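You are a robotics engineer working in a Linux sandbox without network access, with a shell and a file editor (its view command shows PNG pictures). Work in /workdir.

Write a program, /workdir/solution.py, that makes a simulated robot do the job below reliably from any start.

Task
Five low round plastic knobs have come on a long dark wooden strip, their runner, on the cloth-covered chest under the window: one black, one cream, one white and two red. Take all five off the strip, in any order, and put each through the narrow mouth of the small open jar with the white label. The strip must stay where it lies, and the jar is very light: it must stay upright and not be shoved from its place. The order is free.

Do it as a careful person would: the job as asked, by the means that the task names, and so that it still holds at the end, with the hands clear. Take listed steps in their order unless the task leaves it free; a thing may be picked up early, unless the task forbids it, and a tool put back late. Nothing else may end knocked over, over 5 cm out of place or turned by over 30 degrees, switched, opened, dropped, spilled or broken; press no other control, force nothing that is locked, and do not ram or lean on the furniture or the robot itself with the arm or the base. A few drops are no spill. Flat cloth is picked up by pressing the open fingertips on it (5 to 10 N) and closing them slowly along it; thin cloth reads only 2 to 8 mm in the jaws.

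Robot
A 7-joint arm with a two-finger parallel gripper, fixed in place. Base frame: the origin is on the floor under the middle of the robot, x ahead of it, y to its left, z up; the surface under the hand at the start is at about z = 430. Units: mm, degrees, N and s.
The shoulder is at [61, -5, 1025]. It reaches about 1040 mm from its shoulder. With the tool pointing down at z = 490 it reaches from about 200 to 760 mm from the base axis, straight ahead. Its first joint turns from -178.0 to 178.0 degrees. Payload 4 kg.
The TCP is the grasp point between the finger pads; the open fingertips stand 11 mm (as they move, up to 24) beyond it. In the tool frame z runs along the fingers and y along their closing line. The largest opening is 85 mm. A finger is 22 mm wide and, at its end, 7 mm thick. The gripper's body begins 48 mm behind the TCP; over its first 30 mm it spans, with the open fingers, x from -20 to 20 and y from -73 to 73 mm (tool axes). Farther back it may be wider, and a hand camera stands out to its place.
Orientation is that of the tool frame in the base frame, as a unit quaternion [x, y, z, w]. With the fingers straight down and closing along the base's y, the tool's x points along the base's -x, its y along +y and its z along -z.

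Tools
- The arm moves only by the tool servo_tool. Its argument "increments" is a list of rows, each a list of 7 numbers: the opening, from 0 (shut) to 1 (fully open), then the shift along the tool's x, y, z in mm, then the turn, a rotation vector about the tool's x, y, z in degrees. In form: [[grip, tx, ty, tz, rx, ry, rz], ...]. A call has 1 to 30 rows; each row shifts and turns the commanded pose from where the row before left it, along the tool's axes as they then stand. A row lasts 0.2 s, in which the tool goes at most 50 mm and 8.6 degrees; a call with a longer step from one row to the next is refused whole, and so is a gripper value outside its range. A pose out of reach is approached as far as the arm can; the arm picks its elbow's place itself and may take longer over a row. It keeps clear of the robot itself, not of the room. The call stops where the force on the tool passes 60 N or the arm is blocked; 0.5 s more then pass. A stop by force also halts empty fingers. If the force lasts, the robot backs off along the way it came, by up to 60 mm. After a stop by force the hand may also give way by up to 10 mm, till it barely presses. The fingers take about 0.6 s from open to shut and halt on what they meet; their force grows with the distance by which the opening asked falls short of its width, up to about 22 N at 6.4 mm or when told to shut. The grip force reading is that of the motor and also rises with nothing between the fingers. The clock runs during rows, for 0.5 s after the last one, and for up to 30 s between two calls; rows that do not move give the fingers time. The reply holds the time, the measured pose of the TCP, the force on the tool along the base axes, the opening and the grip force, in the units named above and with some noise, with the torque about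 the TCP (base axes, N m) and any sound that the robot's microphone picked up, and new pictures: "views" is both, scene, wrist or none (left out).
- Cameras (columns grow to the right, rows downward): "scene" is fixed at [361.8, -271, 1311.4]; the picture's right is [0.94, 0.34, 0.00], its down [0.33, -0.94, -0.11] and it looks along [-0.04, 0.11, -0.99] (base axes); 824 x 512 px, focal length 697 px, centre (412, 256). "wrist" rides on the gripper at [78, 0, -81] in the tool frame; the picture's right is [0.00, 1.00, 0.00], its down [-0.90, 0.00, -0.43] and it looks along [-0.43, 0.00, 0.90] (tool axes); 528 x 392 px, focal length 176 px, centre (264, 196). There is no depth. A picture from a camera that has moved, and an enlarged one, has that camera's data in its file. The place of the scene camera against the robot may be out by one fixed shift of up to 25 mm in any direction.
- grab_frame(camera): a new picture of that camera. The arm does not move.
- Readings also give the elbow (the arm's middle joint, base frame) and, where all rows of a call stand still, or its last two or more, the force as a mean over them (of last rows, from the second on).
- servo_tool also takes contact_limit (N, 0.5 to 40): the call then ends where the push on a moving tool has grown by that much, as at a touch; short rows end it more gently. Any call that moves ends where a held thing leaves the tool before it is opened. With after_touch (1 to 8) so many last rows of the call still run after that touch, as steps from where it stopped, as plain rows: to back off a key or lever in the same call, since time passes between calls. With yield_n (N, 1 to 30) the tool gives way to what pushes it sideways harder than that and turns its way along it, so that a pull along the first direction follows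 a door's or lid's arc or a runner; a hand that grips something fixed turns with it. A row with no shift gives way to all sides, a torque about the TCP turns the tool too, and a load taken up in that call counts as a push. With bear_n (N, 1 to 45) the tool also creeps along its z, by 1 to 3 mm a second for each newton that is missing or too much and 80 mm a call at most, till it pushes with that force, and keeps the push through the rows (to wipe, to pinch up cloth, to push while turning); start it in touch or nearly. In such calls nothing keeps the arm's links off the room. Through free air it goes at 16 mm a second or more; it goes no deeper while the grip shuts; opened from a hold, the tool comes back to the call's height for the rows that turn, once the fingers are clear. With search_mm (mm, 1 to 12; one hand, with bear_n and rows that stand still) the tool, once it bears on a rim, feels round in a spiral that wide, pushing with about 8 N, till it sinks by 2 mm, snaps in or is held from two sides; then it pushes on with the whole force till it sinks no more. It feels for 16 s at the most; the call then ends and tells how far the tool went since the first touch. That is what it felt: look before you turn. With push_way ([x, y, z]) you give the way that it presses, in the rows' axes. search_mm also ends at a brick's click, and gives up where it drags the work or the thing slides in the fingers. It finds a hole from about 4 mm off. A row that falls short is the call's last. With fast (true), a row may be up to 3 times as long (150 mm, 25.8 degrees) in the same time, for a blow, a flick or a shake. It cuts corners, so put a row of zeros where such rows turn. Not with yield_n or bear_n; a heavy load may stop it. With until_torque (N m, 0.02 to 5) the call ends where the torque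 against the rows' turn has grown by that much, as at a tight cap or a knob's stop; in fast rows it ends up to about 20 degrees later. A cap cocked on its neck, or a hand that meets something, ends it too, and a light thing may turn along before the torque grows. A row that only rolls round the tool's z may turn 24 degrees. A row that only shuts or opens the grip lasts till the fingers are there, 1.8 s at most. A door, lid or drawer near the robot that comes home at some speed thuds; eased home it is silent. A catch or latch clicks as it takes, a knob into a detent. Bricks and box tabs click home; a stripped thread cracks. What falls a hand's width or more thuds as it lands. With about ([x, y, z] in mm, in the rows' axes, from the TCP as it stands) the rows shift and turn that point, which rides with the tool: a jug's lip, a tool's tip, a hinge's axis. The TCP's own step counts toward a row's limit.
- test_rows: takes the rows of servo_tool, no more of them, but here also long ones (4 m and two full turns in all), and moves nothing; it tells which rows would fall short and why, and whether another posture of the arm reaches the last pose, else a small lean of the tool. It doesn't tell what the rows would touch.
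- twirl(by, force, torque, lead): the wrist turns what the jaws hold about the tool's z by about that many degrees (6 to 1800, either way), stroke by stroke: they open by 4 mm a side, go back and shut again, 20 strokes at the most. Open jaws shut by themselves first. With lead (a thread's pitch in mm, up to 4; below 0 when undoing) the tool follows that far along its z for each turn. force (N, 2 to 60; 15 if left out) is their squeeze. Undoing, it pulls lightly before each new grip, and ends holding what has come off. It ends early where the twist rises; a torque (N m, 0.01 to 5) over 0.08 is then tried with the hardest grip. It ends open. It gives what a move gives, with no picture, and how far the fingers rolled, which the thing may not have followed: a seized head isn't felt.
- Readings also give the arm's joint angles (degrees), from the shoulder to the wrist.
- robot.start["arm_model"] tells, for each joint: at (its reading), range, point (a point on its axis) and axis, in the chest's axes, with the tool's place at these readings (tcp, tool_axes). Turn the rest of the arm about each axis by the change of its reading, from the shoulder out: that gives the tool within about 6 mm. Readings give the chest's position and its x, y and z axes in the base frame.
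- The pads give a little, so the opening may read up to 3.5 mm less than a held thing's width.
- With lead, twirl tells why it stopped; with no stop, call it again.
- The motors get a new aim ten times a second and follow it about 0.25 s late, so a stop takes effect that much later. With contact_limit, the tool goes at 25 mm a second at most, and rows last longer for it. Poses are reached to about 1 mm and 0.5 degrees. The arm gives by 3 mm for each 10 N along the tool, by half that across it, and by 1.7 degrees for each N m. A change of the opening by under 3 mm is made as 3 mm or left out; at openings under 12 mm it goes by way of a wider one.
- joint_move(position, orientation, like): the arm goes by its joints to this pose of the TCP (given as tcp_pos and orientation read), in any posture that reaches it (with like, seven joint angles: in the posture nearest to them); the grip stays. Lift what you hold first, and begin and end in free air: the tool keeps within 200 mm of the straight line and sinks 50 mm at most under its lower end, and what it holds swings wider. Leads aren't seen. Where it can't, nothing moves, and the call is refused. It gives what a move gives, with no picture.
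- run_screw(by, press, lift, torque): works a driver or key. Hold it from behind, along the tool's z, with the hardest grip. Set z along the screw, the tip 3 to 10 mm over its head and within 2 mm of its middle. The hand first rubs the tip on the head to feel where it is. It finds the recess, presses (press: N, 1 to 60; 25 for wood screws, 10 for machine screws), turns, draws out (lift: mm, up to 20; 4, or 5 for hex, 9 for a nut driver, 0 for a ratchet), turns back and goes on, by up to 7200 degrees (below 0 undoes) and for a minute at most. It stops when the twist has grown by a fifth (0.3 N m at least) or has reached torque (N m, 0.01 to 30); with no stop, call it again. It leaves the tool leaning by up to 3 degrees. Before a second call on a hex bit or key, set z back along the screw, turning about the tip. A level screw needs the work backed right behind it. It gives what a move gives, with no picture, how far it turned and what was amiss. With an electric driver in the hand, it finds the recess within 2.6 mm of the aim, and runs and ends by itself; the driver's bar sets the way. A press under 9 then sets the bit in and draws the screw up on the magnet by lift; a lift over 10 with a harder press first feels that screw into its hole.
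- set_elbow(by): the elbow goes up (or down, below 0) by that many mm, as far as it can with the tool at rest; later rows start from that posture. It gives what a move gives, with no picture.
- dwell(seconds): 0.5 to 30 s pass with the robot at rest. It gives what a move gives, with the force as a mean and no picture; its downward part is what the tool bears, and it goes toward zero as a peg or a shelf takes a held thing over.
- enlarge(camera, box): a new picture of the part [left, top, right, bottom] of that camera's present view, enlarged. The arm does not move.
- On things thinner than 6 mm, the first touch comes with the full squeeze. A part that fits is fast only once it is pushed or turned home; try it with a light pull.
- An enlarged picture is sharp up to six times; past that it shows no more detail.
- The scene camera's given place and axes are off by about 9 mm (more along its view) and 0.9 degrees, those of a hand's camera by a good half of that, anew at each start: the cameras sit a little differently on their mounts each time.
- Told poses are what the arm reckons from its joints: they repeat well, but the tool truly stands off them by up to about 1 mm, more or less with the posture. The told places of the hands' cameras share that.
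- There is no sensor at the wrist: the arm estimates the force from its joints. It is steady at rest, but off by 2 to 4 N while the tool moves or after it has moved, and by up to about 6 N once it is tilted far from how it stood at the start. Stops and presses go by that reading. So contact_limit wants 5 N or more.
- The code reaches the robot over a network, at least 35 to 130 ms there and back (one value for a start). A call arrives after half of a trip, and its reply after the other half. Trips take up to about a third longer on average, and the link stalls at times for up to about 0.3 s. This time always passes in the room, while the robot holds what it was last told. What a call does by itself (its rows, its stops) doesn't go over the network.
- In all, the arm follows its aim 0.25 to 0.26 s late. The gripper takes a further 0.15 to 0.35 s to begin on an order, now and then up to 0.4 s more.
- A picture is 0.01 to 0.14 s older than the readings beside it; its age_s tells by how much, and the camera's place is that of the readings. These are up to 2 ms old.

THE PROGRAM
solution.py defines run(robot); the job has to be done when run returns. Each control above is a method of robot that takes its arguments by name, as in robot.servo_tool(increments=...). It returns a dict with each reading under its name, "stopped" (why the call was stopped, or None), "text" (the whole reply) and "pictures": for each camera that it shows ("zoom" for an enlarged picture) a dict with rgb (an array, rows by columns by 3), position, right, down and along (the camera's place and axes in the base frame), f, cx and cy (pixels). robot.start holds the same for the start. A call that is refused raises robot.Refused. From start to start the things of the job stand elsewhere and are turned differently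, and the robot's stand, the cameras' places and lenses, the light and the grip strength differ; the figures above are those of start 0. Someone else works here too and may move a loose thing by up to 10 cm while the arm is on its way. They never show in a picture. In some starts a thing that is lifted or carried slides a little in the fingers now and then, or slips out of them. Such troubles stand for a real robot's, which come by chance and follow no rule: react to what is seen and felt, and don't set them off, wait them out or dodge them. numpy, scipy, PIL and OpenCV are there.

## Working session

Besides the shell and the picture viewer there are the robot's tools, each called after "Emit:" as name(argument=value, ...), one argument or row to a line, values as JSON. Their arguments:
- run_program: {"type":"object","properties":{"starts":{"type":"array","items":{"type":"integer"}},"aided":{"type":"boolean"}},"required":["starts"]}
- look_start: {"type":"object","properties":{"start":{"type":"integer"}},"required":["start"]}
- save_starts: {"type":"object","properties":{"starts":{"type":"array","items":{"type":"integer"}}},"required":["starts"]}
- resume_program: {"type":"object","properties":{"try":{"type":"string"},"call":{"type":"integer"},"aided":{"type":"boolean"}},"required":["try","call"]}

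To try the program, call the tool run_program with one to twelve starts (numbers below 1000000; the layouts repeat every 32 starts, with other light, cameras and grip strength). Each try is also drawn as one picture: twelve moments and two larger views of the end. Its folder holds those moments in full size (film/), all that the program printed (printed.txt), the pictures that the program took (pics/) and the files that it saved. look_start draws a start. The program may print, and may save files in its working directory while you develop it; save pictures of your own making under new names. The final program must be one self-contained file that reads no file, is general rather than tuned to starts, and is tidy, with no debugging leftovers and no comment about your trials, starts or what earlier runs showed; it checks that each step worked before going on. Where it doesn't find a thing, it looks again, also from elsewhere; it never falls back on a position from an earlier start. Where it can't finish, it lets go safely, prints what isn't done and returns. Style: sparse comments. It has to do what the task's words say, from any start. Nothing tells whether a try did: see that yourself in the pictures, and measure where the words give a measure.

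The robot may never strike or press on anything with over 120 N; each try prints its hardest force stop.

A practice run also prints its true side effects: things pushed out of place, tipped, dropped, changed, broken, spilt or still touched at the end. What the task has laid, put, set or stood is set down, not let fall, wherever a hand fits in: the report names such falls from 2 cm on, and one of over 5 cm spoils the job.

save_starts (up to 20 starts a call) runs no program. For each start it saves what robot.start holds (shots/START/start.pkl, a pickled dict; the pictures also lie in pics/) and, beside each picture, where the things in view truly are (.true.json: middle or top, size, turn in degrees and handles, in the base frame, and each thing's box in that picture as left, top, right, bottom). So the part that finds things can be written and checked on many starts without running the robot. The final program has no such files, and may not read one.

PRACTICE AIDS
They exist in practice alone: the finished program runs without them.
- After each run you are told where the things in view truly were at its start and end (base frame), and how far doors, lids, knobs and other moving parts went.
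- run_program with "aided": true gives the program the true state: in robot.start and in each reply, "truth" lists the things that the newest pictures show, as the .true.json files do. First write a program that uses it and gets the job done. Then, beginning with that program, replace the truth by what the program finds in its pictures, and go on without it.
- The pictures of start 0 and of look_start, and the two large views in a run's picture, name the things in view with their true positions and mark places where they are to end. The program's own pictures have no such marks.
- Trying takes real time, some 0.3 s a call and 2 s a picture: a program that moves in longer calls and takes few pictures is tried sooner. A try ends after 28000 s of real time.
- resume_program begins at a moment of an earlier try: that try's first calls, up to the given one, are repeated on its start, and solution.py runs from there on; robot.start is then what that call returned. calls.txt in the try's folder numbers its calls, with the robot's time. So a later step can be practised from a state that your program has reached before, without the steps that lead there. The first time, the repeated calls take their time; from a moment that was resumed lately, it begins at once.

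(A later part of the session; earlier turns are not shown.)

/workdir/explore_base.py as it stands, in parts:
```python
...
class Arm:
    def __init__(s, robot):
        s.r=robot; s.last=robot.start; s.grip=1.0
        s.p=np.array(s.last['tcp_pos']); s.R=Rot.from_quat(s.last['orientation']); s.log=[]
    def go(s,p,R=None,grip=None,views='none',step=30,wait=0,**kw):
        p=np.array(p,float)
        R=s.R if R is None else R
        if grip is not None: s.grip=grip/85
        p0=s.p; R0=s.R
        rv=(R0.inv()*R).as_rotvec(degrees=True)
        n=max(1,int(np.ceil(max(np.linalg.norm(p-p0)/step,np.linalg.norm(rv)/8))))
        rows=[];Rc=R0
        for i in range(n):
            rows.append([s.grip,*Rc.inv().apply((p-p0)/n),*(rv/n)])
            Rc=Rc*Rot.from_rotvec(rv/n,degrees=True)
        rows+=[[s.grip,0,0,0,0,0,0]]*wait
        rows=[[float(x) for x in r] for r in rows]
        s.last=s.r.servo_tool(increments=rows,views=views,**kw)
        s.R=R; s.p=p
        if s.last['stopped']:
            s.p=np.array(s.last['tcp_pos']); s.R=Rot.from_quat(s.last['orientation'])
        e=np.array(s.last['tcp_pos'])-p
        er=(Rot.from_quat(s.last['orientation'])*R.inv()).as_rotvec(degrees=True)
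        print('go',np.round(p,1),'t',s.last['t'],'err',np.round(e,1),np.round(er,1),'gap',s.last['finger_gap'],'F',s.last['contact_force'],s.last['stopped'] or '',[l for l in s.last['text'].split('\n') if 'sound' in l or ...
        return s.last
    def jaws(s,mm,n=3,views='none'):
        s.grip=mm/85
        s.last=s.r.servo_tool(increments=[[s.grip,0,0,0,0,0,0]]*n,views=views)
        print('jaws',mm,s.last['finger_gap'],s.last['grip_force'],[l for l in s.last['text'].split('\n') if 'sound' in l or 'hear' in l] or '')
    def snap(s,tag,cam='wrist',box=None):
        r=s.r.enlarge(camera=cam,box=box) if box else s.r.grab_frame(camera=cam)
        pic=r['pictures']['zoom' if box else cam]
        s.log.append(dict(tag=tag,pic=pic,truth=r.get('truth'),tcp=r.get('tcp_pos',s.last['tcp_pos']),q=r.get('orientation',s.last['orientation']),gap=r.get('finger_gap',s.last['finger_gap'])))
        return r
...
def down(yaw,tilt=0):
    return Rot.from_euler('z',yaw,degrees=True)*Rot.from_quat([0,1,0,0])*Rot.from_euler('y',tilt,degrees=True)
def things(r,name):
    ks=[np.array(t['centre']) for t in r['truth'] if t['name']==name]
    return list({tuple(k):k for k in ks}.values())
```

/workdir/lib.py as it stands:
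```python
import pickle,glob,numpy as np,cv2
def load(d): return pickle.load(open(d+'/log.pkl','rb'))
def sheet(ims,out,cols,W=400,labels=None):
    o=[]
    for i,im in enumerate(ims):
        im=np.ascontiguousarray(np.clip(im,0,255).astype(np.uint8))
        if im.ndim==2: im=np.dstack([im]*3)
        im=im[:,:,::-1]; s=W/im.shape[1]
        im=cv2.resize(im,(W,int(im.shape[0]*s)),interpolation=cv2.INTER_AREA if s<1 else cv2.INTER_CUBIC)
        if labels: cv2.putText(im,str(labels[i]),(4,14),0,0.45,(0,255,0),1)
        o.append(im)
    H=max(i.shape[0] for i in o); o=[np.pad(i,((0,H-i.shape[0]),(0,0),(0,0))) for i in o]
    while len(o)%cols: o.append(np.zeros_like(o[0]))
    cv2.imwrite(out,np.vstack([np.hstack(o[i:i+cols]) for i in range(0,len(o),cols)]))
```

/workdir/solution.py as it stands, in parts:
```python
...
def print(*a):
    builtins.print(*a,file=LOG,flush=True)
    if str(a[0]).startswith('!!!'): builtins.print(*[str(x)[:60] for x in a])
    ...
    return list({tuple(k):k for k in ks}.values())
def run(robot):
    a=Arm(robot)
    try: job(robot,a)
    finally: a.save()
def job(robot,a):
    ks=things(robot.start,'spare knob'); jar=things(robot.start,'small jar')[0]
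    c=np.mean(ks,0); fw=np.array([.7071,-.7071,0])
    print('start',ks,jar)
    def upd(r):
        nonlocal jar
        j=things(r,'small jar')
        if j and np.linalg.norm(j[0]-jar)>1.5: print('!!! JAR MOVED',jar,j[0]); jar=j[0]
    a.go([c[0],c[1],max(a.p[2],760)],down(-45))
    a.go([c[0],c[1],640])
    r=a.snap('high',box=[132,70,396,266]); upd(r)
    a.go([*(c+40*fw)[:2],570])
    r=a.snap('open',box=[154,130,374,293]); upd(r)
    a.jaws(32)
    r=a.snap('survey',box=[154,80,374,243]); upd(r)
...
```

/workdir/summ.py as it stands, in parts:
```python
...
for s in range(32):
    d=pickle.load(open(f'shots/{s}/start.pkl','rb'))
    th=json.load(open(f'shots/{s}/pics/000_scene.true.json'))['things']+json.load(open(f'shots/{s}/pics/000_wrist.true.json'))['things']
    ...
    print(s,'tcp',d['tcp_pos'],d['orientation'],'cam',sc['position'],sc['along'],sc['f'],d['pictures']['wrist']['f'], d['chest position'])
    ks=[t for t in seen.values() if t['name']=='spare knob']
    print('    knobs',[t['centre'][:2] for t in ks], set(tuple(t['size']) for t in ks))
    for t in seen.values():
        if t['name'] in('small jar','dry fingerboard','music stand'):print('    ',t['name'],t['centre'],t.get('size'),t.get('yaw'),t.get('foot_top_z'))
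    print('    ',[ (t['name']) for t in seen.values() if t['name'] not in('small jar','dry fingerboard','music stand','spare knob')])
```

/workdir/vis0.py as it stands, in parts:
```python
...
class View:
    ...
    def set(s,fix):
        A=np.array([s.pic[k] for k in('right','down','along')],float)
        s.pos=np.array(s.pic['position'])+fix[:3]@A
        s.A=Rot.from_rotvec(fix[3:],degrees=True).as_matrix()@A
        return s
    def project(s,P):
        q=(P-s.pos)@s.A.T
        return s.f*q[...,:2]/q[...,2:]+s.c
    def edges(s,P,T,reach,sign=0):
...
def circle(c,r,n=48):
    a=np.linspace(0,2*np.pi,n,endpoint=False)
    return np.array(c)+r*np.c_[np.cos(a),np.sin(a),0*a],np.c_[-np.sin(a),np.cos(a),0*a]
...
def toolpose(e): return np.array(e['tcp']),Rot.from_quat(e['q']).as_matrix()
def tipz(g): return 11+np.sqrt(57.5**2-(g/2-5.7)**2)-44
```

View /workdir/v/a.jpg

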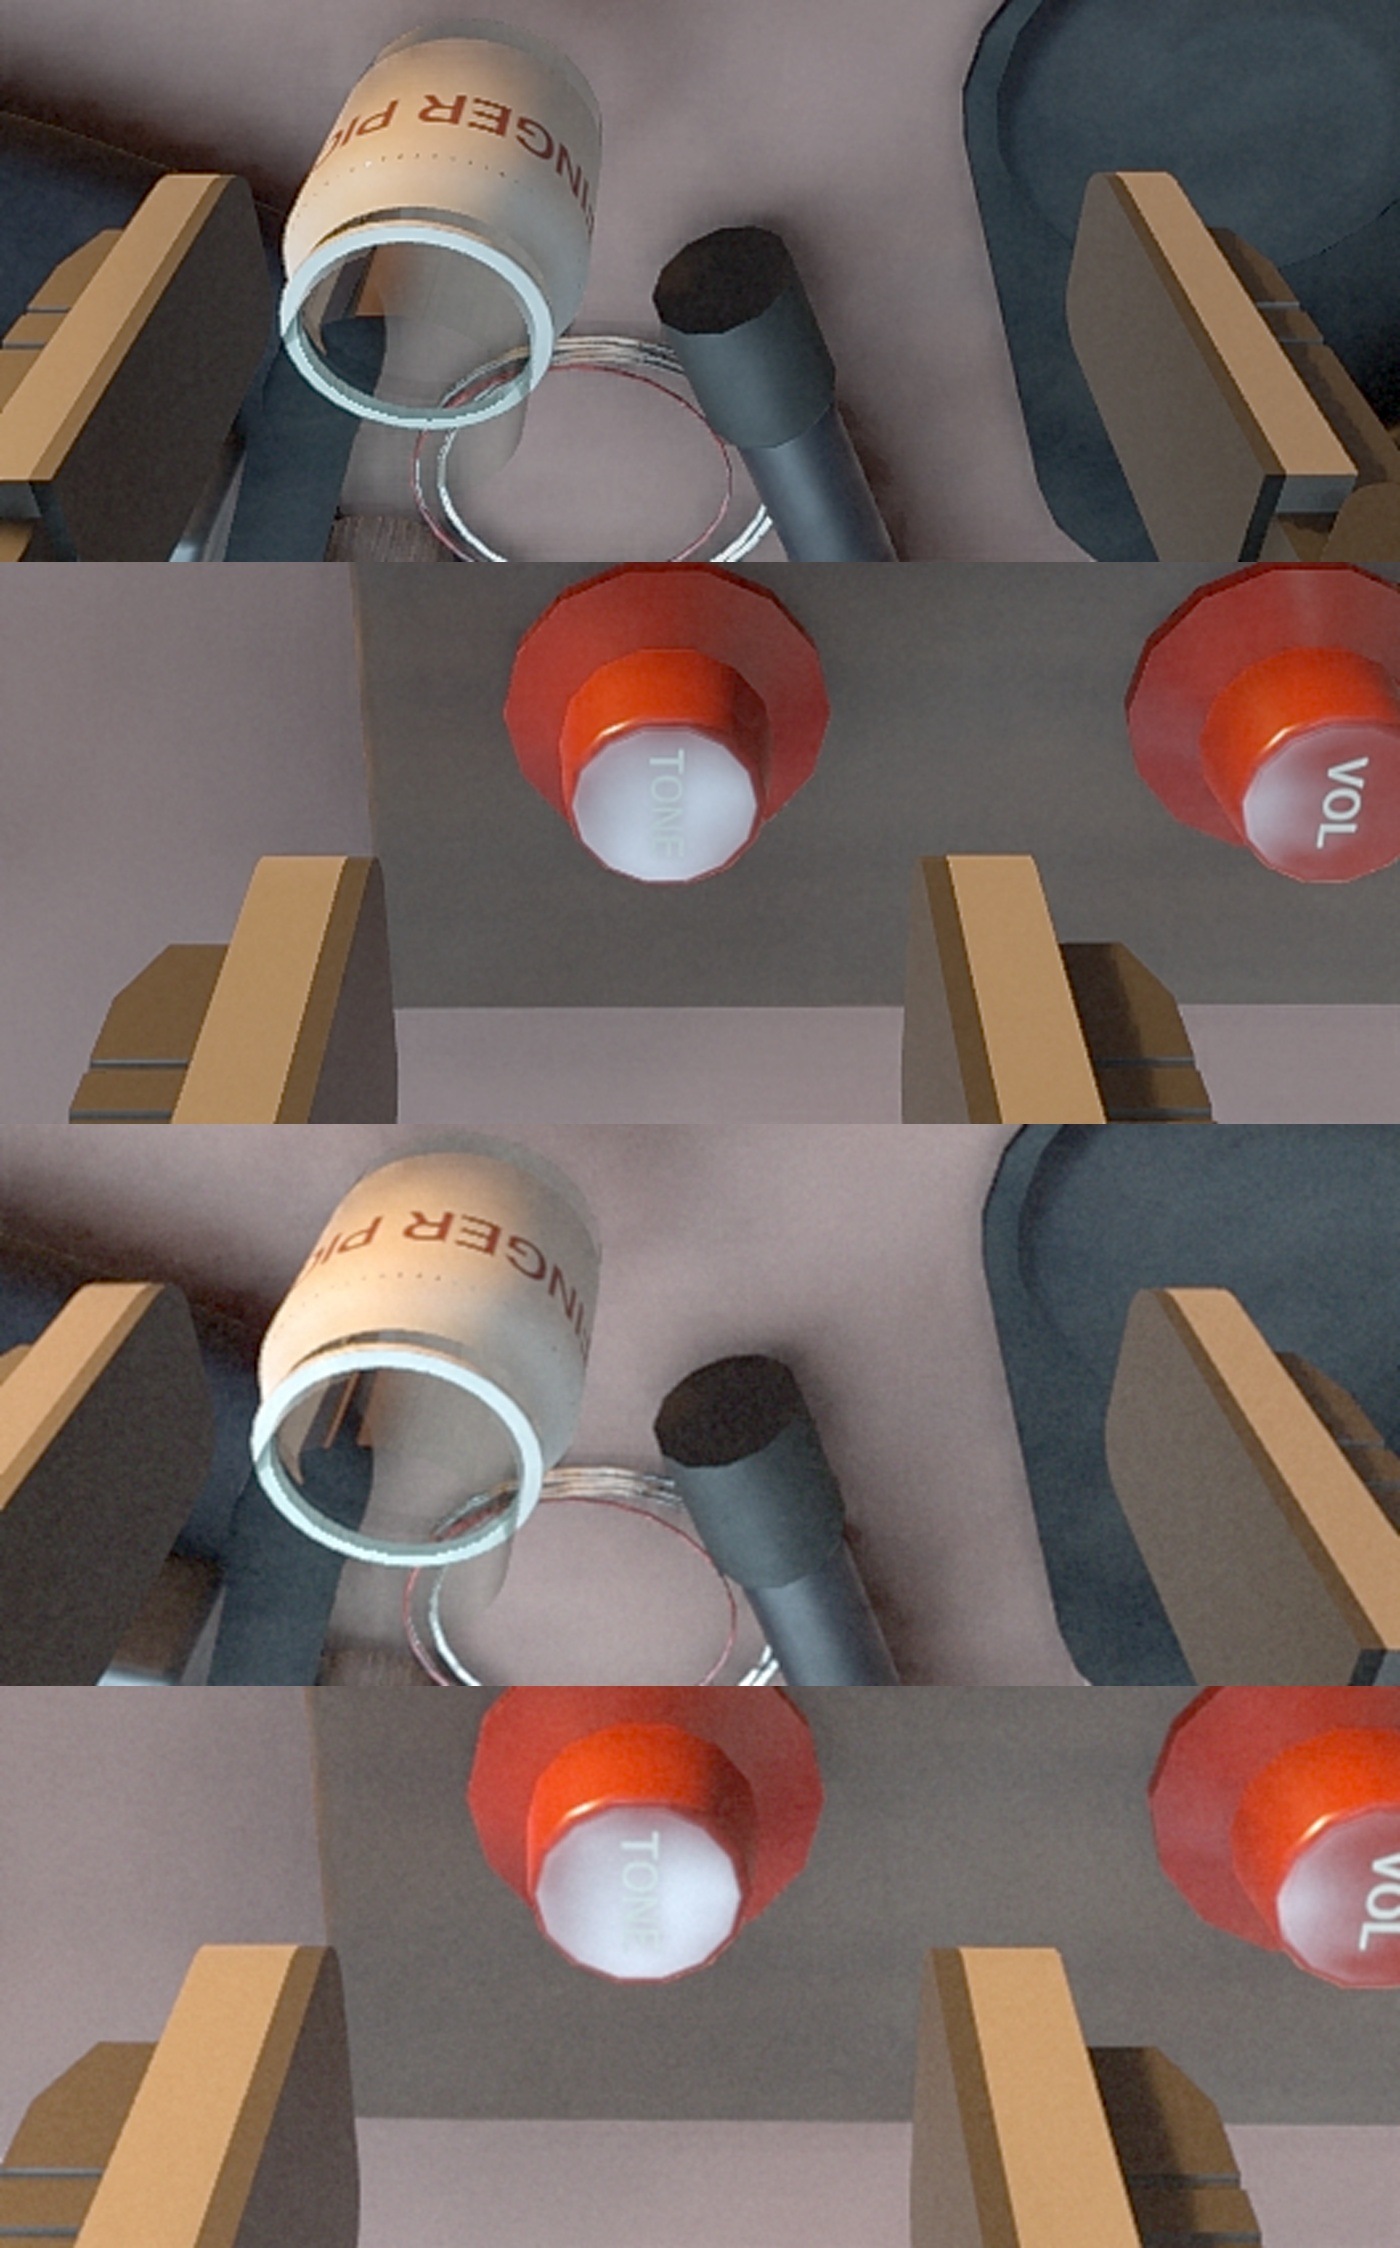

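```bash
cd /workdir; cat >> vis0.py <<'E'
def plan(v,centre,half,z,res):
    n=int(half*res); g=np.arange(-n,n+1)/res
    X,Y=np.meshgrid(centre[0]+g,centre[1]+g)
    u=v.project(np.dstack([X,Y,np.full_like(X,z)])).astype(np.float32)
    im=cv2.remap(v.L,u[...,0],u[...,1],cv2.INTER_LINEAR,borderMode=cv2.BORDER_REPLICATE)
    ok=(u>2).all(-1)&(u<np.array(v.rgb.shape[1::-1])-3).all(-1)
    return im,ok,X,Y
def field(im,ok,res,g0=.04):
    im=cv2.GaussianBlur(im,(0,0),.5*res)
    gx=cv2.Sobel(im,-1,1,0)*res/8; gy=cv2.Sobel(im,-1,0,1)*res/8
    a=(gx*gx-gy*gy).sum(-1); b=(2*gx*gy).sum(-1); m=(gx*gx+gy*gy).sum(-1)+g0**2*3
    return a/m*ok,b/m*ok
def rings(v,centre,half,z,radii,res=2):
    im,ok,X,Y=plan(v,centre,half,z,res); a,b=field(im,ok,res)
    n=int((max(radii)+3)*res); y,x=np.mgrid[-n:n+1,-n:n+1]/res; r=np.hypot(x,y); ph=np.arctan2(y,x)
    w=sum(np.exp(-.5*((r-q)/.5)**2) for q in radii); w/=w.sum()
    S=cv2.filter2D(a.astype(np.float32),-1,w*np.cos(2*ph),borderType=0)+cv2.filter2D(b.astype(np.float32),-1,w*np.sin(2*ph),borderType=0)
    pk=(S==cv2.dilate(S,np.ones((int(15*res),)*2)))&(S>.1)
    o=sorted(zip(S[pk],X[pk],Y[pk]),reverse=True)
    return np.array(o)
E
cat > truecam.py <<'E'
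from lib import *; from vis0 import *
import sys
out={}
def fitcirc(v,c,r,sign=0):
    P,T=circle(c,r); return P,v.edges(P,T,3,sign)
for d in ['runs/006_start5']+sorted(glob.glob('runs/007*')):
    L=load(d); tr=L[0]['truth']
    ks=np.array(sorted([t['centre'] for t in tr if t['name']=='spare knob'])); c=ks.mean(0)
    ks=c+np.arange(-2,3)[:,None]*48*np.array([1,1,0])/2**.5; ks[:,2]=443
    jar=np.array([t['centre'] for t in tr if t['name']=='small jar'][0]); jar[2]=516
    obs=[]
    for e in L[:6]:
        if e['tag']=='wide': continue
        v=View(e['pic'])
        if e['tag'] in('high','survey','hover'):
            o=rings(v,c,130,443,[12.3])
            for k in ks:
                q=[x for x in o if np.hypot(*(x[1:]-k[:2]))<16 and x[0]>.4]
                if q: obs.append((v,k,v.project(np.r_[q[0][1:],443])))
        if e['tag'] in('high','open','jar'):
            best=max(((rings(v,jar,50,z,[20,23.5])[0],z) for z in range(506,528,3)),key=lambda t:t[0][0])
            obs.append((v,jar,v.project(np.r_[best[0][1:],best[1]])))
    def res(x): return np.r_[np.concatenate([(v.set(x[:6]).project(P)-u)/v.f*np.linalg.norm(P-v.pos) for v,P,u in obs])/.4,x[3:6]/.5]
    r=least_squares(res,np.zeros(6),loss='soft_l1'); out[d]=r.x
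    print(d,len(obs),r.x.round(2),np.abs(r.fun[:-3]*.4).max().round(2))
    # rim radii
    e=[x for x in L if x['tag']=='jar'][0]; v=View(e['pic'],r.x)
    o=rings(v,jar,50,516,[20,23.5])[0]; rr=np.arange(17,27,.1)
    prof=[np.median(map_coordinates(v.L.sum(-1),v.project(circle([*o[1:],516],q)[0])[:,::-1].T,order=1)) for q in rr]
    g=np.gradient(prof); print('   rim',o.round(2),jar,rr[g.argmax()].round(2),rr[g.argmin()].round(2))
pickle.dump(out,open('truecam.pkl','wb'))
for s in range(0,32,4):
    d=pickle.load(open(f'shots/{s}/start.pkl','rb')); R=Rot.from_quat(d['orientation']).as_matrix(); w=d['pictures']['wrist']
    print(s,((w['position']-d['tcp_pos'])@R).round(1),(w['along']@R).round(3))
E
python3 truecam.py
```

```text
runs/006_start5 15 [-2.89  2.6   0.39 -0.45 -0.71 -0.12] 14.25
   rim [   0.67  478.   -304.5 ] [ 481. -308.  516.] 19.0 21.5
runs/007_start1 15 [-2.79  3.49 -9.82  0.74  0.41  0.02] 14.74
   rim [   0.65  439.   -337.  ] [ 446. -343.  516.] 19.1 23.3
runs/007_start11 15 [ 1.32 -2.01 -3.81  0.33  0.04 -0.18] 14.81
   rim [   0.66  442.   -336.5 ] [ 446. -343.  516.] 21.3 21.6
runs/007_start13 15 [ 5.93 -0.57  5.64  0.49  0.07 -0.58] 13.85
   rim [   0.69  513.5  -339.5 ] [ 517. -343.  516.] 18.8 21.8
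runs/007_start14 15 [ 1.59 -0.82  0.31  0.12 -0.52 -0.03] 15.02
   rim [   0.68  513.5  -266.  ] [ 517. -272.  516.] 21.3 21.5
runs/007_start15 15 [4.52 1.8  9.57 0.19 0.35 0.26] 12.8
   rim [   0.63  439.5  -337.5 ] [ 446. -343.  516.] 19.3 23.4
runs/007_start16 14 [-2.4   4.33  8.31 -0.33  0.54 -0.05] 13.92
   rim [   0.66  479.   -374.  ] [ 481. -379.  516.] 18.7 20.7
runs/007_start17 15 [ 3.83  0.11  5.39  0.49 -0.16 -0.34] 13.98
   rim [   0.69  513.5  -339.5 ] [ 517. -343.  516.] 18.8 19.8
runs/007_start18 15 [ 0.73 -1.25 -7.09  0.32  0.   -0.43] 13.86
   rim [   0.68  512.5  -268.  ] [ 517. -273.  516.] 19.1 21.7
0 [ 78.1   0.8 -81.8] [-0.429  0.001  0.903]
4 [ 76.2   0.4 -81.6] [-0.43   0.     0.903]
8 [ 75.7   0.2 -81.9] [-0.429  0.     0.903]
12 [ 77.6  -0.1 -81.6] [-0.431 -0.001  0.902]
16 [ 77.4  -0.8 -81.4] [-0.432  0.002  0.902]
20 [ 76.2  -0.5 -81.6] [-0.43  -0.     0.903]
24 [ 77.6   0.2 -81.8] [-0.43   0.001  0.903]
28 [ 77.5   0.1 -81.4] [-0.431  0.001  0.903]
```

```bash
cd /workdir; cat > dbg.py <<'E'
from lib import *; from vis0 import *
tc=pickle.load(open('truecam.pkl','rb'))
ims=[]
for d in ['runs/007_start14','runs/007_start1']:
  L=load(d); jar=np.array([t['centre'] for t in L[0]['truth'] if t['name']=='small jar'][0]); jar[2]=516
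  for tag in ('high','open','jar'):
    e=[x for x in L if x['tag']==tag][0]; v=View(e['pic'],tc[d]); im=v.rgb.copy()
    for r in (20,23.5):
        for u in v.project(circle(jar,r,24)[0]): cv2.circle(im,tuple(np.round(u).astype(int)),1,(0,255,0),-1)
    ims.append(im)
sheet(ims,'v/a.jpg',3,528)
E
python3 dbg.py
```

```text
(no output)
```

View /workdir/v/a.jpg

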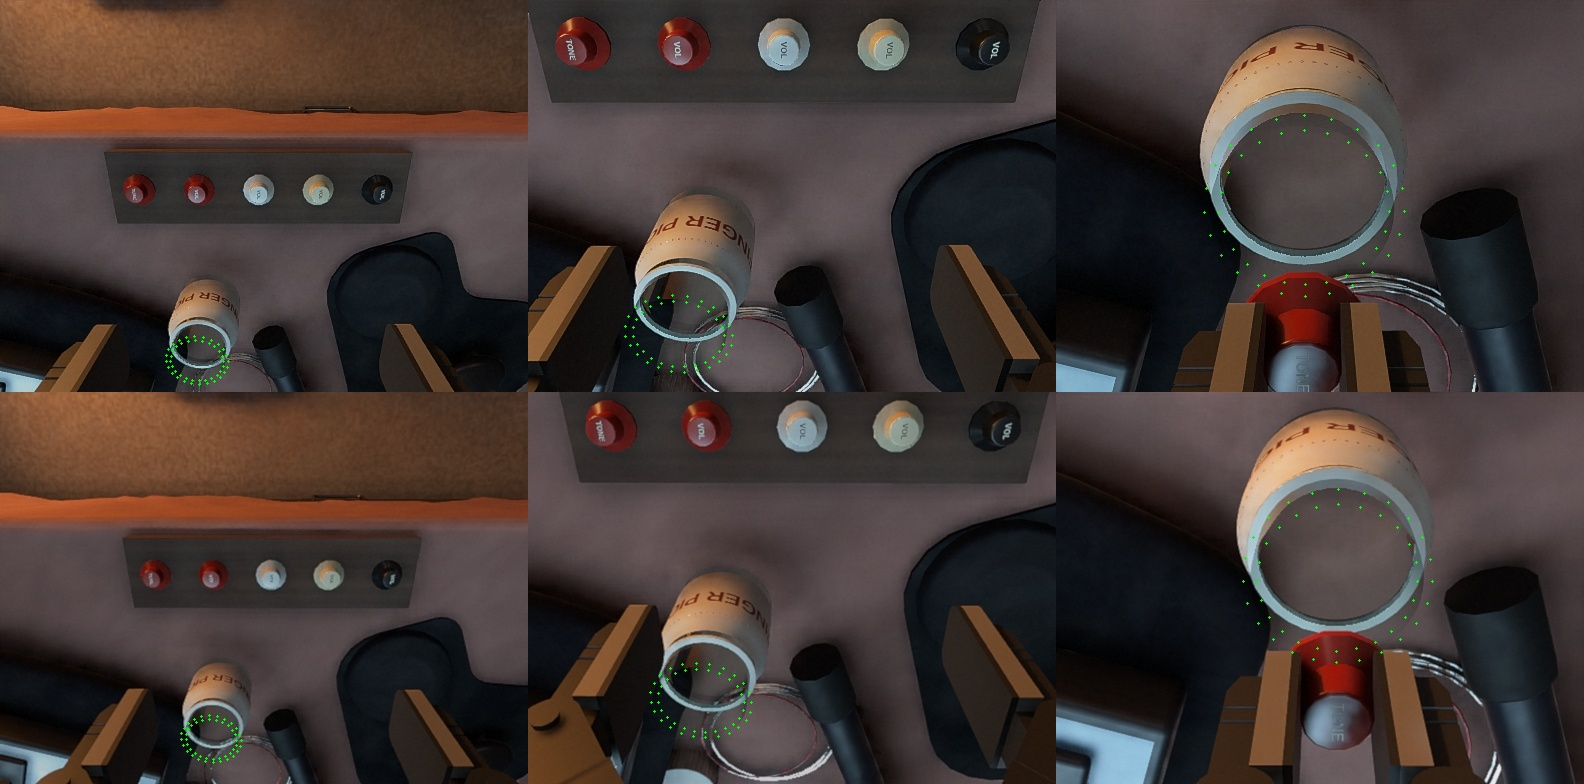

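```bash
cd /workdir; python3 - <<'E'
s=open('truecam.py').read()
s=s.replace("best=max(((rings(v,jar,50,z,[20,23.5])[0],z) for z in range(506,528,3))","best=max(((rings(v,jar,50,z,[21,24.3])[0],z) for z in range(488,516,3))")
s=s.replace("obs.append((v,jar,v.project(np.r_[best[0][1:],best[1]])))","obs.append((v,jar.copy(),v.project(np.r_[best[0][1:],best[1]])))")
s=s.replace("(v.set(x[:6]).project(P)-u)","(v.set(x[:6]).project(P+[0,0,x[6]*(P[2]>500)])-u)").replace("np.zeros(6),loss","np.zeros(7),loss").replace("out[d]=r.x","out[d]=r.x[:6]; z=516+r.x[6]")
s=s.replace("View(e['pic'],r.x)","View(e['pic'],r.x[:6])").replace("rings(v,jar,50,516,[20,23.5])","rings(v,jar,50,z,[21,24.3])").replace("[*o[1:],516]","[*o[1:],z]").replace("rr[g.argmax()].round(2),rr[g.argmin()].round(2)","z.round(1),rr[g.argmax()].round(2),rr[g.argmin()].round(2),np.round(prof[::5],1)")
s=s[:s.index("for s in range(0,32,4)")]
open('truecam.py','w').write(s)
E
python3 truecam.py; python3 - <<'E'
from lib import *; from vis0 import *
import json
from PIL import Image
pic=json.load(open('runs/003_start0/pics/002_zoom.json')); print(pic)
E
```

```text
runs/006_start5 15 [ -2.75   2.12   1.64  -0.43  -0.71  -0.1  -18.77] 0.73
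   rim [   0.87  481.5  -308.  ] [ 481. -308.  516.] 497.2 21.5 24.5 [13.4 13.3 13.2 13.2 13.3 13.4 13.4 13.6 13.9 14.6 15.2 15.4 15.4 15.4
 15.  14.4 13.6 13.6 13.6 13.5]
runs/007_start1 15 [ -2.6    3.48  -8.87   0.67   0.42   0.12 -17.92] 0.71
   rim [   0.88  446.   -343.  ] [ 446. -343.  516.] 498.1 21.4 24.4 [13.3 13.2 13.2 13.2 13.5 13.4 13.3 13.4 13.8 14.5 15.1 15.3 15.3 15.3
 15.2 14.2 13.7 13.6 13.6 13.6]
runs/007_start11 15 [ 1.59e+00 -1.57e+00 -2.59e+00  1.60e-01  2.00e-02  1.00e-02 -1.84e+01] 0.58
   rim [   0.88  446.   -343.  ] [ 446. -343.  516.] 497.6 21.5 24.2 [13.4 13.4 13.4 13.4 13.4 13.6 13.5 13.7 13.9 14.7 15.4 15.5 15.5 15.5
 15.2 14.  14.  14.  14.  13.9]
runs/007_start13 15 [  6.7   -0.77   7.56   0.4    0.18  -0.4  -17.6 ] 1.82
   rim [   0.88  517.   -343.  ] [ 517. -343.  516.] 498.4 21.5 24.5 [13.5 13.5 13.4 13.5 13.7 13.8 13.7 13.7 14.1 14.6 15.3 15.6 15.6 15.6
 15.6 14.6 13.9 13.9 13.9 13.9]
runs/007_start14 15 [  1.97  -1.16   1.65   0.09  -0.51   0.12 -18.76] 0.62
   rim [   0.89  517.   -272.5 ] [ 517. -272.  516.] 497.2 21.5 24.3 [12.9 12.9 12.9 12.9 13.  13.1 13.1 13.1 13.3 14.  14.8 15.  15.  15.
 14.9 13.7 13.2 13.3 13.2 13.3]
runs/007_start15 15 [  5.13   1.53  11.22   0.13   0.39   0.44 -16.33] 1.39
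   rim [   0.85  445.5  -343.5 ] [ 446. -343.  516.] 499.7 21.8 24.7 [13.6 13.6 13.5 13.5 13.8 13.8 13.8 13.8 14.  14.7 15.5 15.7 15.7 15.6
 15.4 14.8 13.9 13.8 13.8 13.8]
runs/007_start16 14 [ -2.11   2.21  10.89  -0.04   0.6   -0.08 -19.47] 2.22
   rim [   0.87  482.5  -379.5 ] [ 481. -379.  516.] 496.5 21.4 24.4 [13.5 13.4 13.4 13.4 13.3 13.4 13.4 13.7 13.9 14.6 15.2 15.5 15.5 15.6
 15.3 14.2 13.8 13.8 13.7 13.7]
runs/007_start17 15 [  4.03  -0.12   6.96   0.44  -0.17  -0.22 -17.8 ] 1.05
   rim [   0.89  517.   -343.5 ] [ 517. -343.  516.] 498.2 21.4 24.7 [13.7 13.7 13.7 13.7 13.6 13.8 14.  14.1 14.3 15.1 15.9 15.9 15.9 15.9
 15.5 14.9 14.3 14.4 14.3 14.3]
runs/007_start18 15 [  0.54  -1.28  -5.63   0.25  -0.1   -0.32 -19.13] 0.98
   rim [   0.89  516.5  -272.5 ] [ 517. -273.  516.] 496.9 21.6 24.3 [14.  14.  13.9 13.9 13.9 14.1 14.1 14.2 14.5 15.2 15.9 16.  16.1 16.
 15.8 14.9 14.4 14.4 14.3 14.3]
{'position': [361.8, -271.0, 1311.4], 'right': [0.9417, 0.3364, 0.0], 'down': [0.3343, -0.9358, -0.1117], 'along': [-0.0376, 0.1051, -0.9937], 'f': 3964.7, 'cx': -88.6, 'cy': -591.6, 'age_s': 0.106}
```

```bash
cd /workdir; cp solution.py aided1.py; cat explore_base.py > solution.py; python3 - <<'E'
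s=open('solution.py').read()
s=s.replace("        print('go'","        0 and print('go'")
s+='''
def run(robot):
    a=Arm(robot)
    ks=things(robot.start,'spare knob'); jar=things(robot.start,'small jar')[0]
    c=np.mean(ks,0); fw=np.array([.7071,-.7071,0]); sd=np.array([.7071,.7071,0])
    a.go([c[0],c[1],760],down(-45),grip=30)
    k=ks[2]
    a.go([k[0],k[1],500]); a.go([k[0],k[1],471]); a.jaws(0); a.go([k[0],k[1],570])
    for d in (20,14,11,9,8,7,6,5):
        p=jar+d*sd
        a.go([*p[:2],570]); a.go([*p[:2],552])
        r=a.go([*p[:2],528],step=1,contact_limit=4)
        t=robot.enlarge(camera='wrist',box=[184,170,344,290])
        print('knob off',d,'tcp',np.round(np.array(r['tcp_pos'])-[*jar[:2],0],1),bool(r['stopped']),r['contact_force'],r['finger_gap'],things(t,'small jar'),[(x['centre'],x['tilt']) for x in t['truth'] if x['name']=='spare knob' and x['centre'][2]>480])
        a.go([*p[:2],570])
        jar=things(robot.enlarge(camera='wrist',box=[184,150,344,270]),'small jar')[0]
        if jar[2]>476: break
'''
open('solution.py','w').write(s)
E
```

```text
(no output)
```

Emit:
run_program(
  starts=[0],
  aided=true,
)

```text
start 0: the program ran to its end; ended at 48 s after 53 calls; force stops 0; side effects: spare knob is still touched; picture: runs/008_start0/film.png
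truly, at the start (base frame, mm): spare knob middle [503.0, -126.0, 449.0], turned -45.0 degrees; small jar middle [481.0, -308.0, 473.0], turned -134.0 degrees; spare knob middle [469.0, -160.0, 449.0], turned -45.0 degrees; spare knob middle [435.0, -194.0, 449.0], turned -45.0 degrees; spare knob middle [401.0, -228.0, 449.0], turned -45.0 degrees; spare knob middle [367.0, -262.0, 449.0], turned -45.0 degrees; manuscript book middle [715.0, -204.0, 743.0], turned -116.0 degrees; music stand middle [763.0, -227.0, 692.0], turned -116.0 degrees; dry fingerboard middle [435.0, -194.0, 436.0], turned -135.0 degrees; mouse mat middle [676.0, -174.0, 440.0], turned -118.0 degrees; hygrometer middle [760.0, 37.0, 496.0], turned -127.0 degrees; computer mouse middle [726.0, -200.0, 452.0], turned -100.0 degrees
truly, at the end (base frame, mm): spare knob middle [503.0, -126.0, 449.0], turned -45.0 degrees; small jar middle [481.0, -308.0, 473.0], turned -134.0 degrees; spare knob middle [469.0, -160.0, 449.0], turned -45.0 degrees; spare knob middle [486.0, -304.0, 548.0], turned -45.0 degrees; spare knob middle [401.0, -228.0, 449.0], turned -45.0 degrees; spare knob middle [367.0, -262.0, 449.0], turned -45.0 degrees; effects board down footswitch middle [473.0, -456.0, 510.0], slid to -0.0 (shut 0.0, open 3.0); dry fingerboard middle [435.0, -194.0, 436.0], turned -135.0 degrees; coiled string middle [583.0, -376.0, 433.0], turned -135.0 degrees; effects board up footswitch middle [388.0, -500.0, 510.0], slid to -0.0 (shut 0.0, open 3.0); mouse mat middle [676.0, -174.0, 440.0], turned -118.0 degrees; music stand middle [763.0, -227.0, 692.0], turned -116.0 degrees; effects cable middle [494.0, -580.0, 567.0]; tape measure middle [679.0, -457.0, 447.0], turned -115.0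 degrees; computer mouse middle [726.0, -200.0, 452.0], turned -100.0 degrees; effects board rate knob middle [454.0, -588.0, 521.0], turned to 150.0 degrees (shut 0.0, open 300.0)
truly, parts that move: effects board down footswitch slides from 0 (shut) to 3 (open) mm: -0 at the start, -0 to -0 on the way, -0 at the end; effects board up footswitch slides from 0 (shut) to 3 (open) mm: -0 at the start, -0 to -0 on the way, -0 at the end; effects board drive knob turns from 0 (shut) to 300 (open) degrees: 150 at the start, 150 to 150 on the way, 150 at the end; effects board tone knob turns from 0 (shut) to 300 (open) degrees: 150 at the start, 150 to 150 on the way, 150 at the end; effects board level knob turns from 0 (shut) to 300 (open) degrees: 150 at the start, 150 to 150 on the way, 150 at the end; effects board rate knob turns from 0 (shut) to 300 (open) degrees: 150 at the start, 150 to 150 on the way, 150 at the end
jaws 0 15.6 21.9 
knob off 20 tcp [ 13.9  14.5 545.5] True [1.1, -0.9, 2.4] 15.6 [array([ 481., -308.,  473.])] [([497.0, -294.0, 524.0], 0)]
knob off 14 tcp [ 10.3  10.  545.4] True [0.0, -0.8, 0.9] 15.6 [array([ 481., -308.,  473.])] [([493.0, -298.0, 524.0], 0)]
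knob off 11 tcp [  7.5   7.4 545.2] True [0.2, -0.7, 0.7] 15.6 [array([ 481., -308.,  473.])] [([490.0, -300.0, 524.0], 0)]
knob off 9 tcp [  6.4   6.6 545.3] True [0.3, -1.1, 1.9] 15.6 [array([ 481., -308.,  473.])] [([489.0, -301.0, 523.0], 0)]
knob off 8 tcp [  5.8   5.3 545.6] True [0.0, -1.4, 0.8] 15.6 [array([ 481., -308.,  473.])] [([488.0, -303.0, 523.0], 0)]
knob off 7 tcp [  4.6   5.  545.5] True [0.8, -0.5, 1.4] 15.6 [array([ 481., -308.,  473.])] [([487.0, -303.0, 523.0], 0)]
knob off 6 tcp [  4.3   4.3 545.3] True [-0.1, -0.5, 1.1] 15.6 [array([ 481., -308.,  473.])] [([487.0, -304.0, 523.0], 0)]
knob off 5 tcp [  3.4   3.4 545.2] True [0.7, -2.3, 1.4] 15.6 [array([ 481., -308.,  473.])] [([486.0, -304.0, 523.0], 1)]
```

```bash
cd /workdir; python3 - <<'E'
s=open('solution.py').read()
s=s[:s.index("    for d in (20")]
s+='''
    for nm,u in (('+sd',sd),('-sd',-sd),('+fw',fw),('-fw',-fw)):
      for d in (3,4,5,6,7,8,9):
        p=jar+d*u
        a.go([*p[:2],551],wait=2)
        r=a.go([*p[:2],541],step=1,contact_limit=4)
        e=np.array(r['tcp_pos'])-[*jar[:2],0]
        print(nm,d,'tcp sd,fw,z',np.round([e@sd,e@fw,e[2]],1),bool(r['stopped']),r['finger_gap'])
        a.go([*p[:2],551])
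        if r['stopped']: break
      t=robot.enlarge(camera='wrist',box=[184,170,344,290])
      print(a.last['tcp_pos'],things(t,'small jar'),[(x['centre'],x['tilt']) for x in t['truth'] if x['name']=='spare knob' and x['centre'][2]>480])
'''
s=s.replace("a.go([k[0],k[1],570])","a.go([k[0],k[1],570]); a.go([*jar[:2],570])")
open('solution.py','w').write(s)
E
```

```text
(no output)
```

Emit:
run_program(
  starts=[0],
  aided=true,
)

```text
start 0: the program ran to its end; ended at 86 s after 61 calls; force stops 0; side effects: spare knob is still touched; picture: runs/009_start0/film.png
truly, at the start (base frame, mm): spare knob middle [503.0, -126.0, 449.0], turned -45.0 degrees; small jar middle [481.0, -308.0, 473.0], turned -134.0 degrees; spare knob middle [469.0, -160.0, 449.0], turned -45.0 degrees; spare knob middle [435.0, -194.0, 449.0], turned -45.0 degrees; spare knob middle [401.0, -228.0, 449.0], turned -45.0 degrees; spare knob middle [367.0, -262.0, 449.0], turned -45.0 degrees; manuscript book middle [715.0, -204.0, 743.0], turned -116.0 degrees; music stand middle [763.0, -227.0, 692.0], turned -116.0 degrees; dry fingerboard middle [435.0, -194.0, 436.0], turned -135.0 degrees; mouse mat middle [676.0, -174.0, 440.0], turned -118.0 degrees; hygrometer middle [760.0, 37.0, 496.0], turned -127.0 degrees; computer mouse middle [726.0, -200.0, 452.0], turned -100.0 degrees
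truly, at the end (base frame, mm): spare knob middle [503.0, -126.0, 449.0], turned -45.0 degrees; small jar middle [481.0, -308.0, 473.0], turned -134.0 degrees; spare knob middle [469.0, -160.0, 449.0], turned -45.0 degrees; spare knob middle [476.0, -302.0, 529.0], turned -45.0 degrees; spare knob middle [401.0, -228.0, 449.0], turned -45.0 degrees; spare knob middle [367.0, -262.0, 449.0], turned -45.0 degrees; dry fingerboard middle [435.0, -194.0, 436.0], turned -135.0 degrees; coiled string middle [583.0, -376.0, 433.0], turned -135.0 degrees; small jar lid middle [566.0, -453.0, 439.0], turned -135.0 degrees; effects board up footswitch middle [388.0, -500.0, 510.0], slid to -0.0 (shut 0.0, open 3.0); mouse mat middle [676.0, -174.0, 440.0], turned -118.0 degrees; effects board drive knob middle [538.0, -545.0, 521.0], turned to 150.0 degrees (shut 0.0, open 300.0); tape measure middle [679.0, -457.0, 447.0], turned -115.0 degrees; music stand middle [763.0, -227.0, 692.0], turned -116.0 degrees; computer mouse middle [726.0, -200.0, 452.0], turned -100.0 degrees; effects board depth knob middle [425.0, -598.0, 520.0], turned to 150.0 degrees (shut 0.0, open 300.0)
truly, parts that move: effects board down footswitch slides from 0 (shut) to 3 (open) mm: -0 at the start, -0 to -0 on the way, -0 at the end; effects board up footswitch slides from 0 (shut) to 3 (open) mm: -0 at the start, -0 to -0 on the way, -0 at the end; effects board drive knob turns from 0 (shut) to 300 (open) degrees: 150 at the start, 150 to 150 on the way, 150 at the end; effects board tone knob turns from 0 (shut) to 300 (open) degrees: 150 at the start, 150 to 150 on the way, 150 at the end; effects board level knob turns from 0 (shut) to 300 (open) degrees: 150 at the start, 150 to 150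 on the way, 150 at the end; effects board depth knob turns from 0 (shut) to 300 (open) degrees: 150 at the start, 150 to 150 on the way, 150 at the end
jaws 0 15.6 21.9 
+sd 3 tcp sd,fw,z [ 3.500e+00 -3.000e-01  5.414e+02] False 15.6
+sd 4 tcp sd,fw,z [ 4.200e+00 -1.000e-01  5.413e+02] False 15.6
+sd 5 tcp sd,fw,z [  5.5   0.6 545.4] True 15.6
[483.2, -304.4, 551.1] [array([ 481., -308.,  473.])] [([485.0, -304.0, 529.0], 0)]
-sd 3 tcp sd,fw,z [ -3.3  -0.8 541.2] False 15.6
-sd 4 tcp sd,fw,z [ -4.6  -0.9 541. ] False 15.6
-sd 5 tcp sd,fw,z [ -5.2  -1.1 540.9] False 15.6
-sd 6 tcp sd,fw,z [ -6.5  -0.8 540.6] False 15.6
-sd 7 tcp sd,fw,z [ -7.6  -1.  545.3] True 15.6
[475.9, -313.2, 551.6] [array([ 481., -308.,  473.])] [([478.0, -313.0, 530.0], 0)]
+fw 3 tcp sd,fw,z [5.000e-01 3.300e+00 5.408e+02] False 15.6
+fw 4 tcp sd,fw,z [-1.00e-01  4.10e+00  5.41e+02] False 15.6
+fw 5 tcp sd,fw,z [  0.8   5.  543.4] True 15.6
[484.4, -312.0, 551.3] [array([ 481., -308.,  473.])] [([486.0, -312.0, 529.0], 12)]
-fw 3 tcp sd,fw,z [-4.000e-01 -2.800e+00  5.409e+02] False 15.6
-fw 4 tcp sd,fw,z [ -0.8  -4.2 540.5] False 15.6
-fw 5 tcp sd,fw,z [ -1.1  -5.2 541.2] False 15.6
-fw 6 tcp sd,fw,z [ -0.8  -6.4 541. ] False 15.6
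-fw 7 tcp sd,fw,z [ -1.   -7.1 540.7] False 15.6
-fw 8 tcp sd,fw,z [-4.000e-01 -8.100e+00  5.471e+02] True 15.6
[474.8, -302.4, 551.3] [array([ 481., -308.,  473.])] [([476.0, -302.0, 529.0], 5)]
```

```bash
cd /workdir; sed -i "s#\['runs/006_start5'\]+sorted(glob.glob('runs/007\*'))#sorted(glob.glob('runs/00[57]*'))#" truecam.py; python3 - <<'E'
s=open('/workdir/truecam.py').read()
s=s.replace("x[6]*(P[2]>500)","-18*(P[2]>500)").replace("z=516+r.x[6]","z=498").replace("[21,24.3]","[21.5,24.4]").replace("x[0]>.4","x[0]>.5")
s=s[:s.index("    # rim radii")]+"pickle.dump(out,open('truecam.pkl','wb'))\n"
s=s.replace("res=2","res=3").replace("[12.3])","[12.3],3)")
open('/workdir/truecam.py','w').write(s)
E
python3 truecam.py >/dev/null
cat > padfit.py <<'E'
from lib import *; from vis0 import *
tc=pickle.load(open('truecam.pkl','rb'))
for d in list(tc)[::2]:
    L=load(d); row=[]
    for tag in ('open','hover','jar'):
        e=[x for x in L if x['tag']==tag][0]; p,R=toolpose(e); v=View(e['pic'],tc[d]); g=e['gap']; tz=tipz(g)
        def prof(P): 
            u=v.project(p+P@R.T); ok=(u>2).all(-1)&(u<[525,389]).all(-1)
            val=map_coordinates(v.L[...,0],[u[...,1],u[...,0]],order=1); val[~ok]=np.nan
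            return np.nanmedian(val,0)
        ys=np.arange(-2,11,.05); zs=tz-np.linspace(8,20,12); o=[]
        for s in (-1,1):
            P=np.stack(np.broadcast_arrays(11.,s*(g/2+ys)[None],zs[:,None]),-1); gr=np.nan_to_num(np.gradient(prof(P)))
            b=ys[gr.argmin()]; m=(ys>b-6.2)&(ys<b-4); a=ys[m][gr[m].argmax()] if m.any() else np.nan; o.append((a,b))
        zz=np.arange(-45,5,.05); t=[]
        for s,(a,b) in zip((-1,1),o):
            P=np.stack(np.broadcast_arrays(11.,s*(g/2+np.linspace(a+1,b-1,5))[:,None],tz+zz[None]),-1); gr=np.nan_to_num(np.gradient(prof(P)))
            t.append((zz[zz>-6][np.abs(gr[zz>-6]).argmax()],zz[zz<-30][gr[zz<-30].argmax()]))
        row.append('%s g%.1f a %.2f b %.2f off %.2f tip %.2f base %.1f'%(tag[0],g,*np.mean(o,0),(o[1][1]-o[0][1])/2,*np.mean(t,0)))
    print(d[-7:],' | '.join(row))
E
python3 padfit.py 2>/dev/null
```

```text
_start1 o g85.1 a 2.05 b 7.33 off -0.53 tip -1.43 base -36.0 | h g31.7 a 1.75 b 6.98 off -0.17 tip -1.50 base -37.0 | j g15.2 a 0.88 b 6.03 off -0.43 tip -1.78 base -36.0
start11 o g85.2 a 3.70 b 8.90 off -1.05 tip -1.98 base -35.7 | h g31.6 a 1.68 b 6.85 off 0.30 tip -1.50 base -45.0 | j g14.8 a 0.88 b 6.00 off 0.25 tip 0.75 base -45.0
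_start2 o g85.2 a 3.33 b 8.85 off -1.45 tip -1.08 base -40.0 | h g32.5 a 1.73 b 6.98 off 0.28 tip -2.15 base -45.0 | j g15.5 a 0.95 b 6.05 off 0.30 tip -2.20 base -45.0
_start4 o g85.2 a 3.30 b 8.63 off -1.08 tip -2.15 base -37.2 | h g32.5 a 1.65 b 6.83 off 0.93 tip -2.28 base -45.0 | j g15.6 a 0.73 b 5.83 off 0.43 tip -2.23 base -45.0
_start6 o g85.2 a 2.40 b 7.48 off -0.68 tip -2.85 base -41.2 | h g31.6 a 1.53 b 6.60 off 0.20 tip -3.25 base -45.0 | j g15.6 a 0.83 b 5.85 off 0.25 tip -0.88 base -45.0
_start8 o g85.2 a 1.88 b 7.10 off -0.35 tip -0.78 base -40.5 | h g31.6 a 1.73 b 6.93 off 0.18 tip -1.78 base -30.4 | j g15.6 a 0.95 b 6.10 off -0.45 tip -1.28 base -30.3
_start1 o g85.1 a 2.18 b 7.50 off -0.65 tip -1.48 base -36.4 | h g31.7 a 1.78 b 6.98 off -0.78 tip -1.38 base -35.8 | j g16.1 a 0.88 b 6.03 off -0.68 tip -2.18 base -36.5
start13 o g85.1 a 1.93 b 7.45 off -0.95 tip -3.20 base -41.3 | h g32.0 a 1.58 b 6.63 off -0.33 tip -2.60 base -45.0 | j g15.7 a 0.85 b 5.88 off 0.58 tip -0.55 base -45.0
start15 o g85.3 a 1.55 b 7.18 off 0.28 tip -2.13 base -39.5 | h g31.7 a 1.53 b 6.65 off 0.40 tip -3.18 base -45.0 | j g15.6 a 0.88 b 5.98 off 0.28 tip 0.02 base -45.0
start17 o g85.3 a 2.25 b 7.83 off -1.08 tip -1.93 base -40.8 | h g32.1 a 1.68 b 6.85 off -0.45 tip -2.05 base -45.0 | j g15.9 a 0.98 b 6.03 off -0.33 tip -2.38 base -45.0
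```

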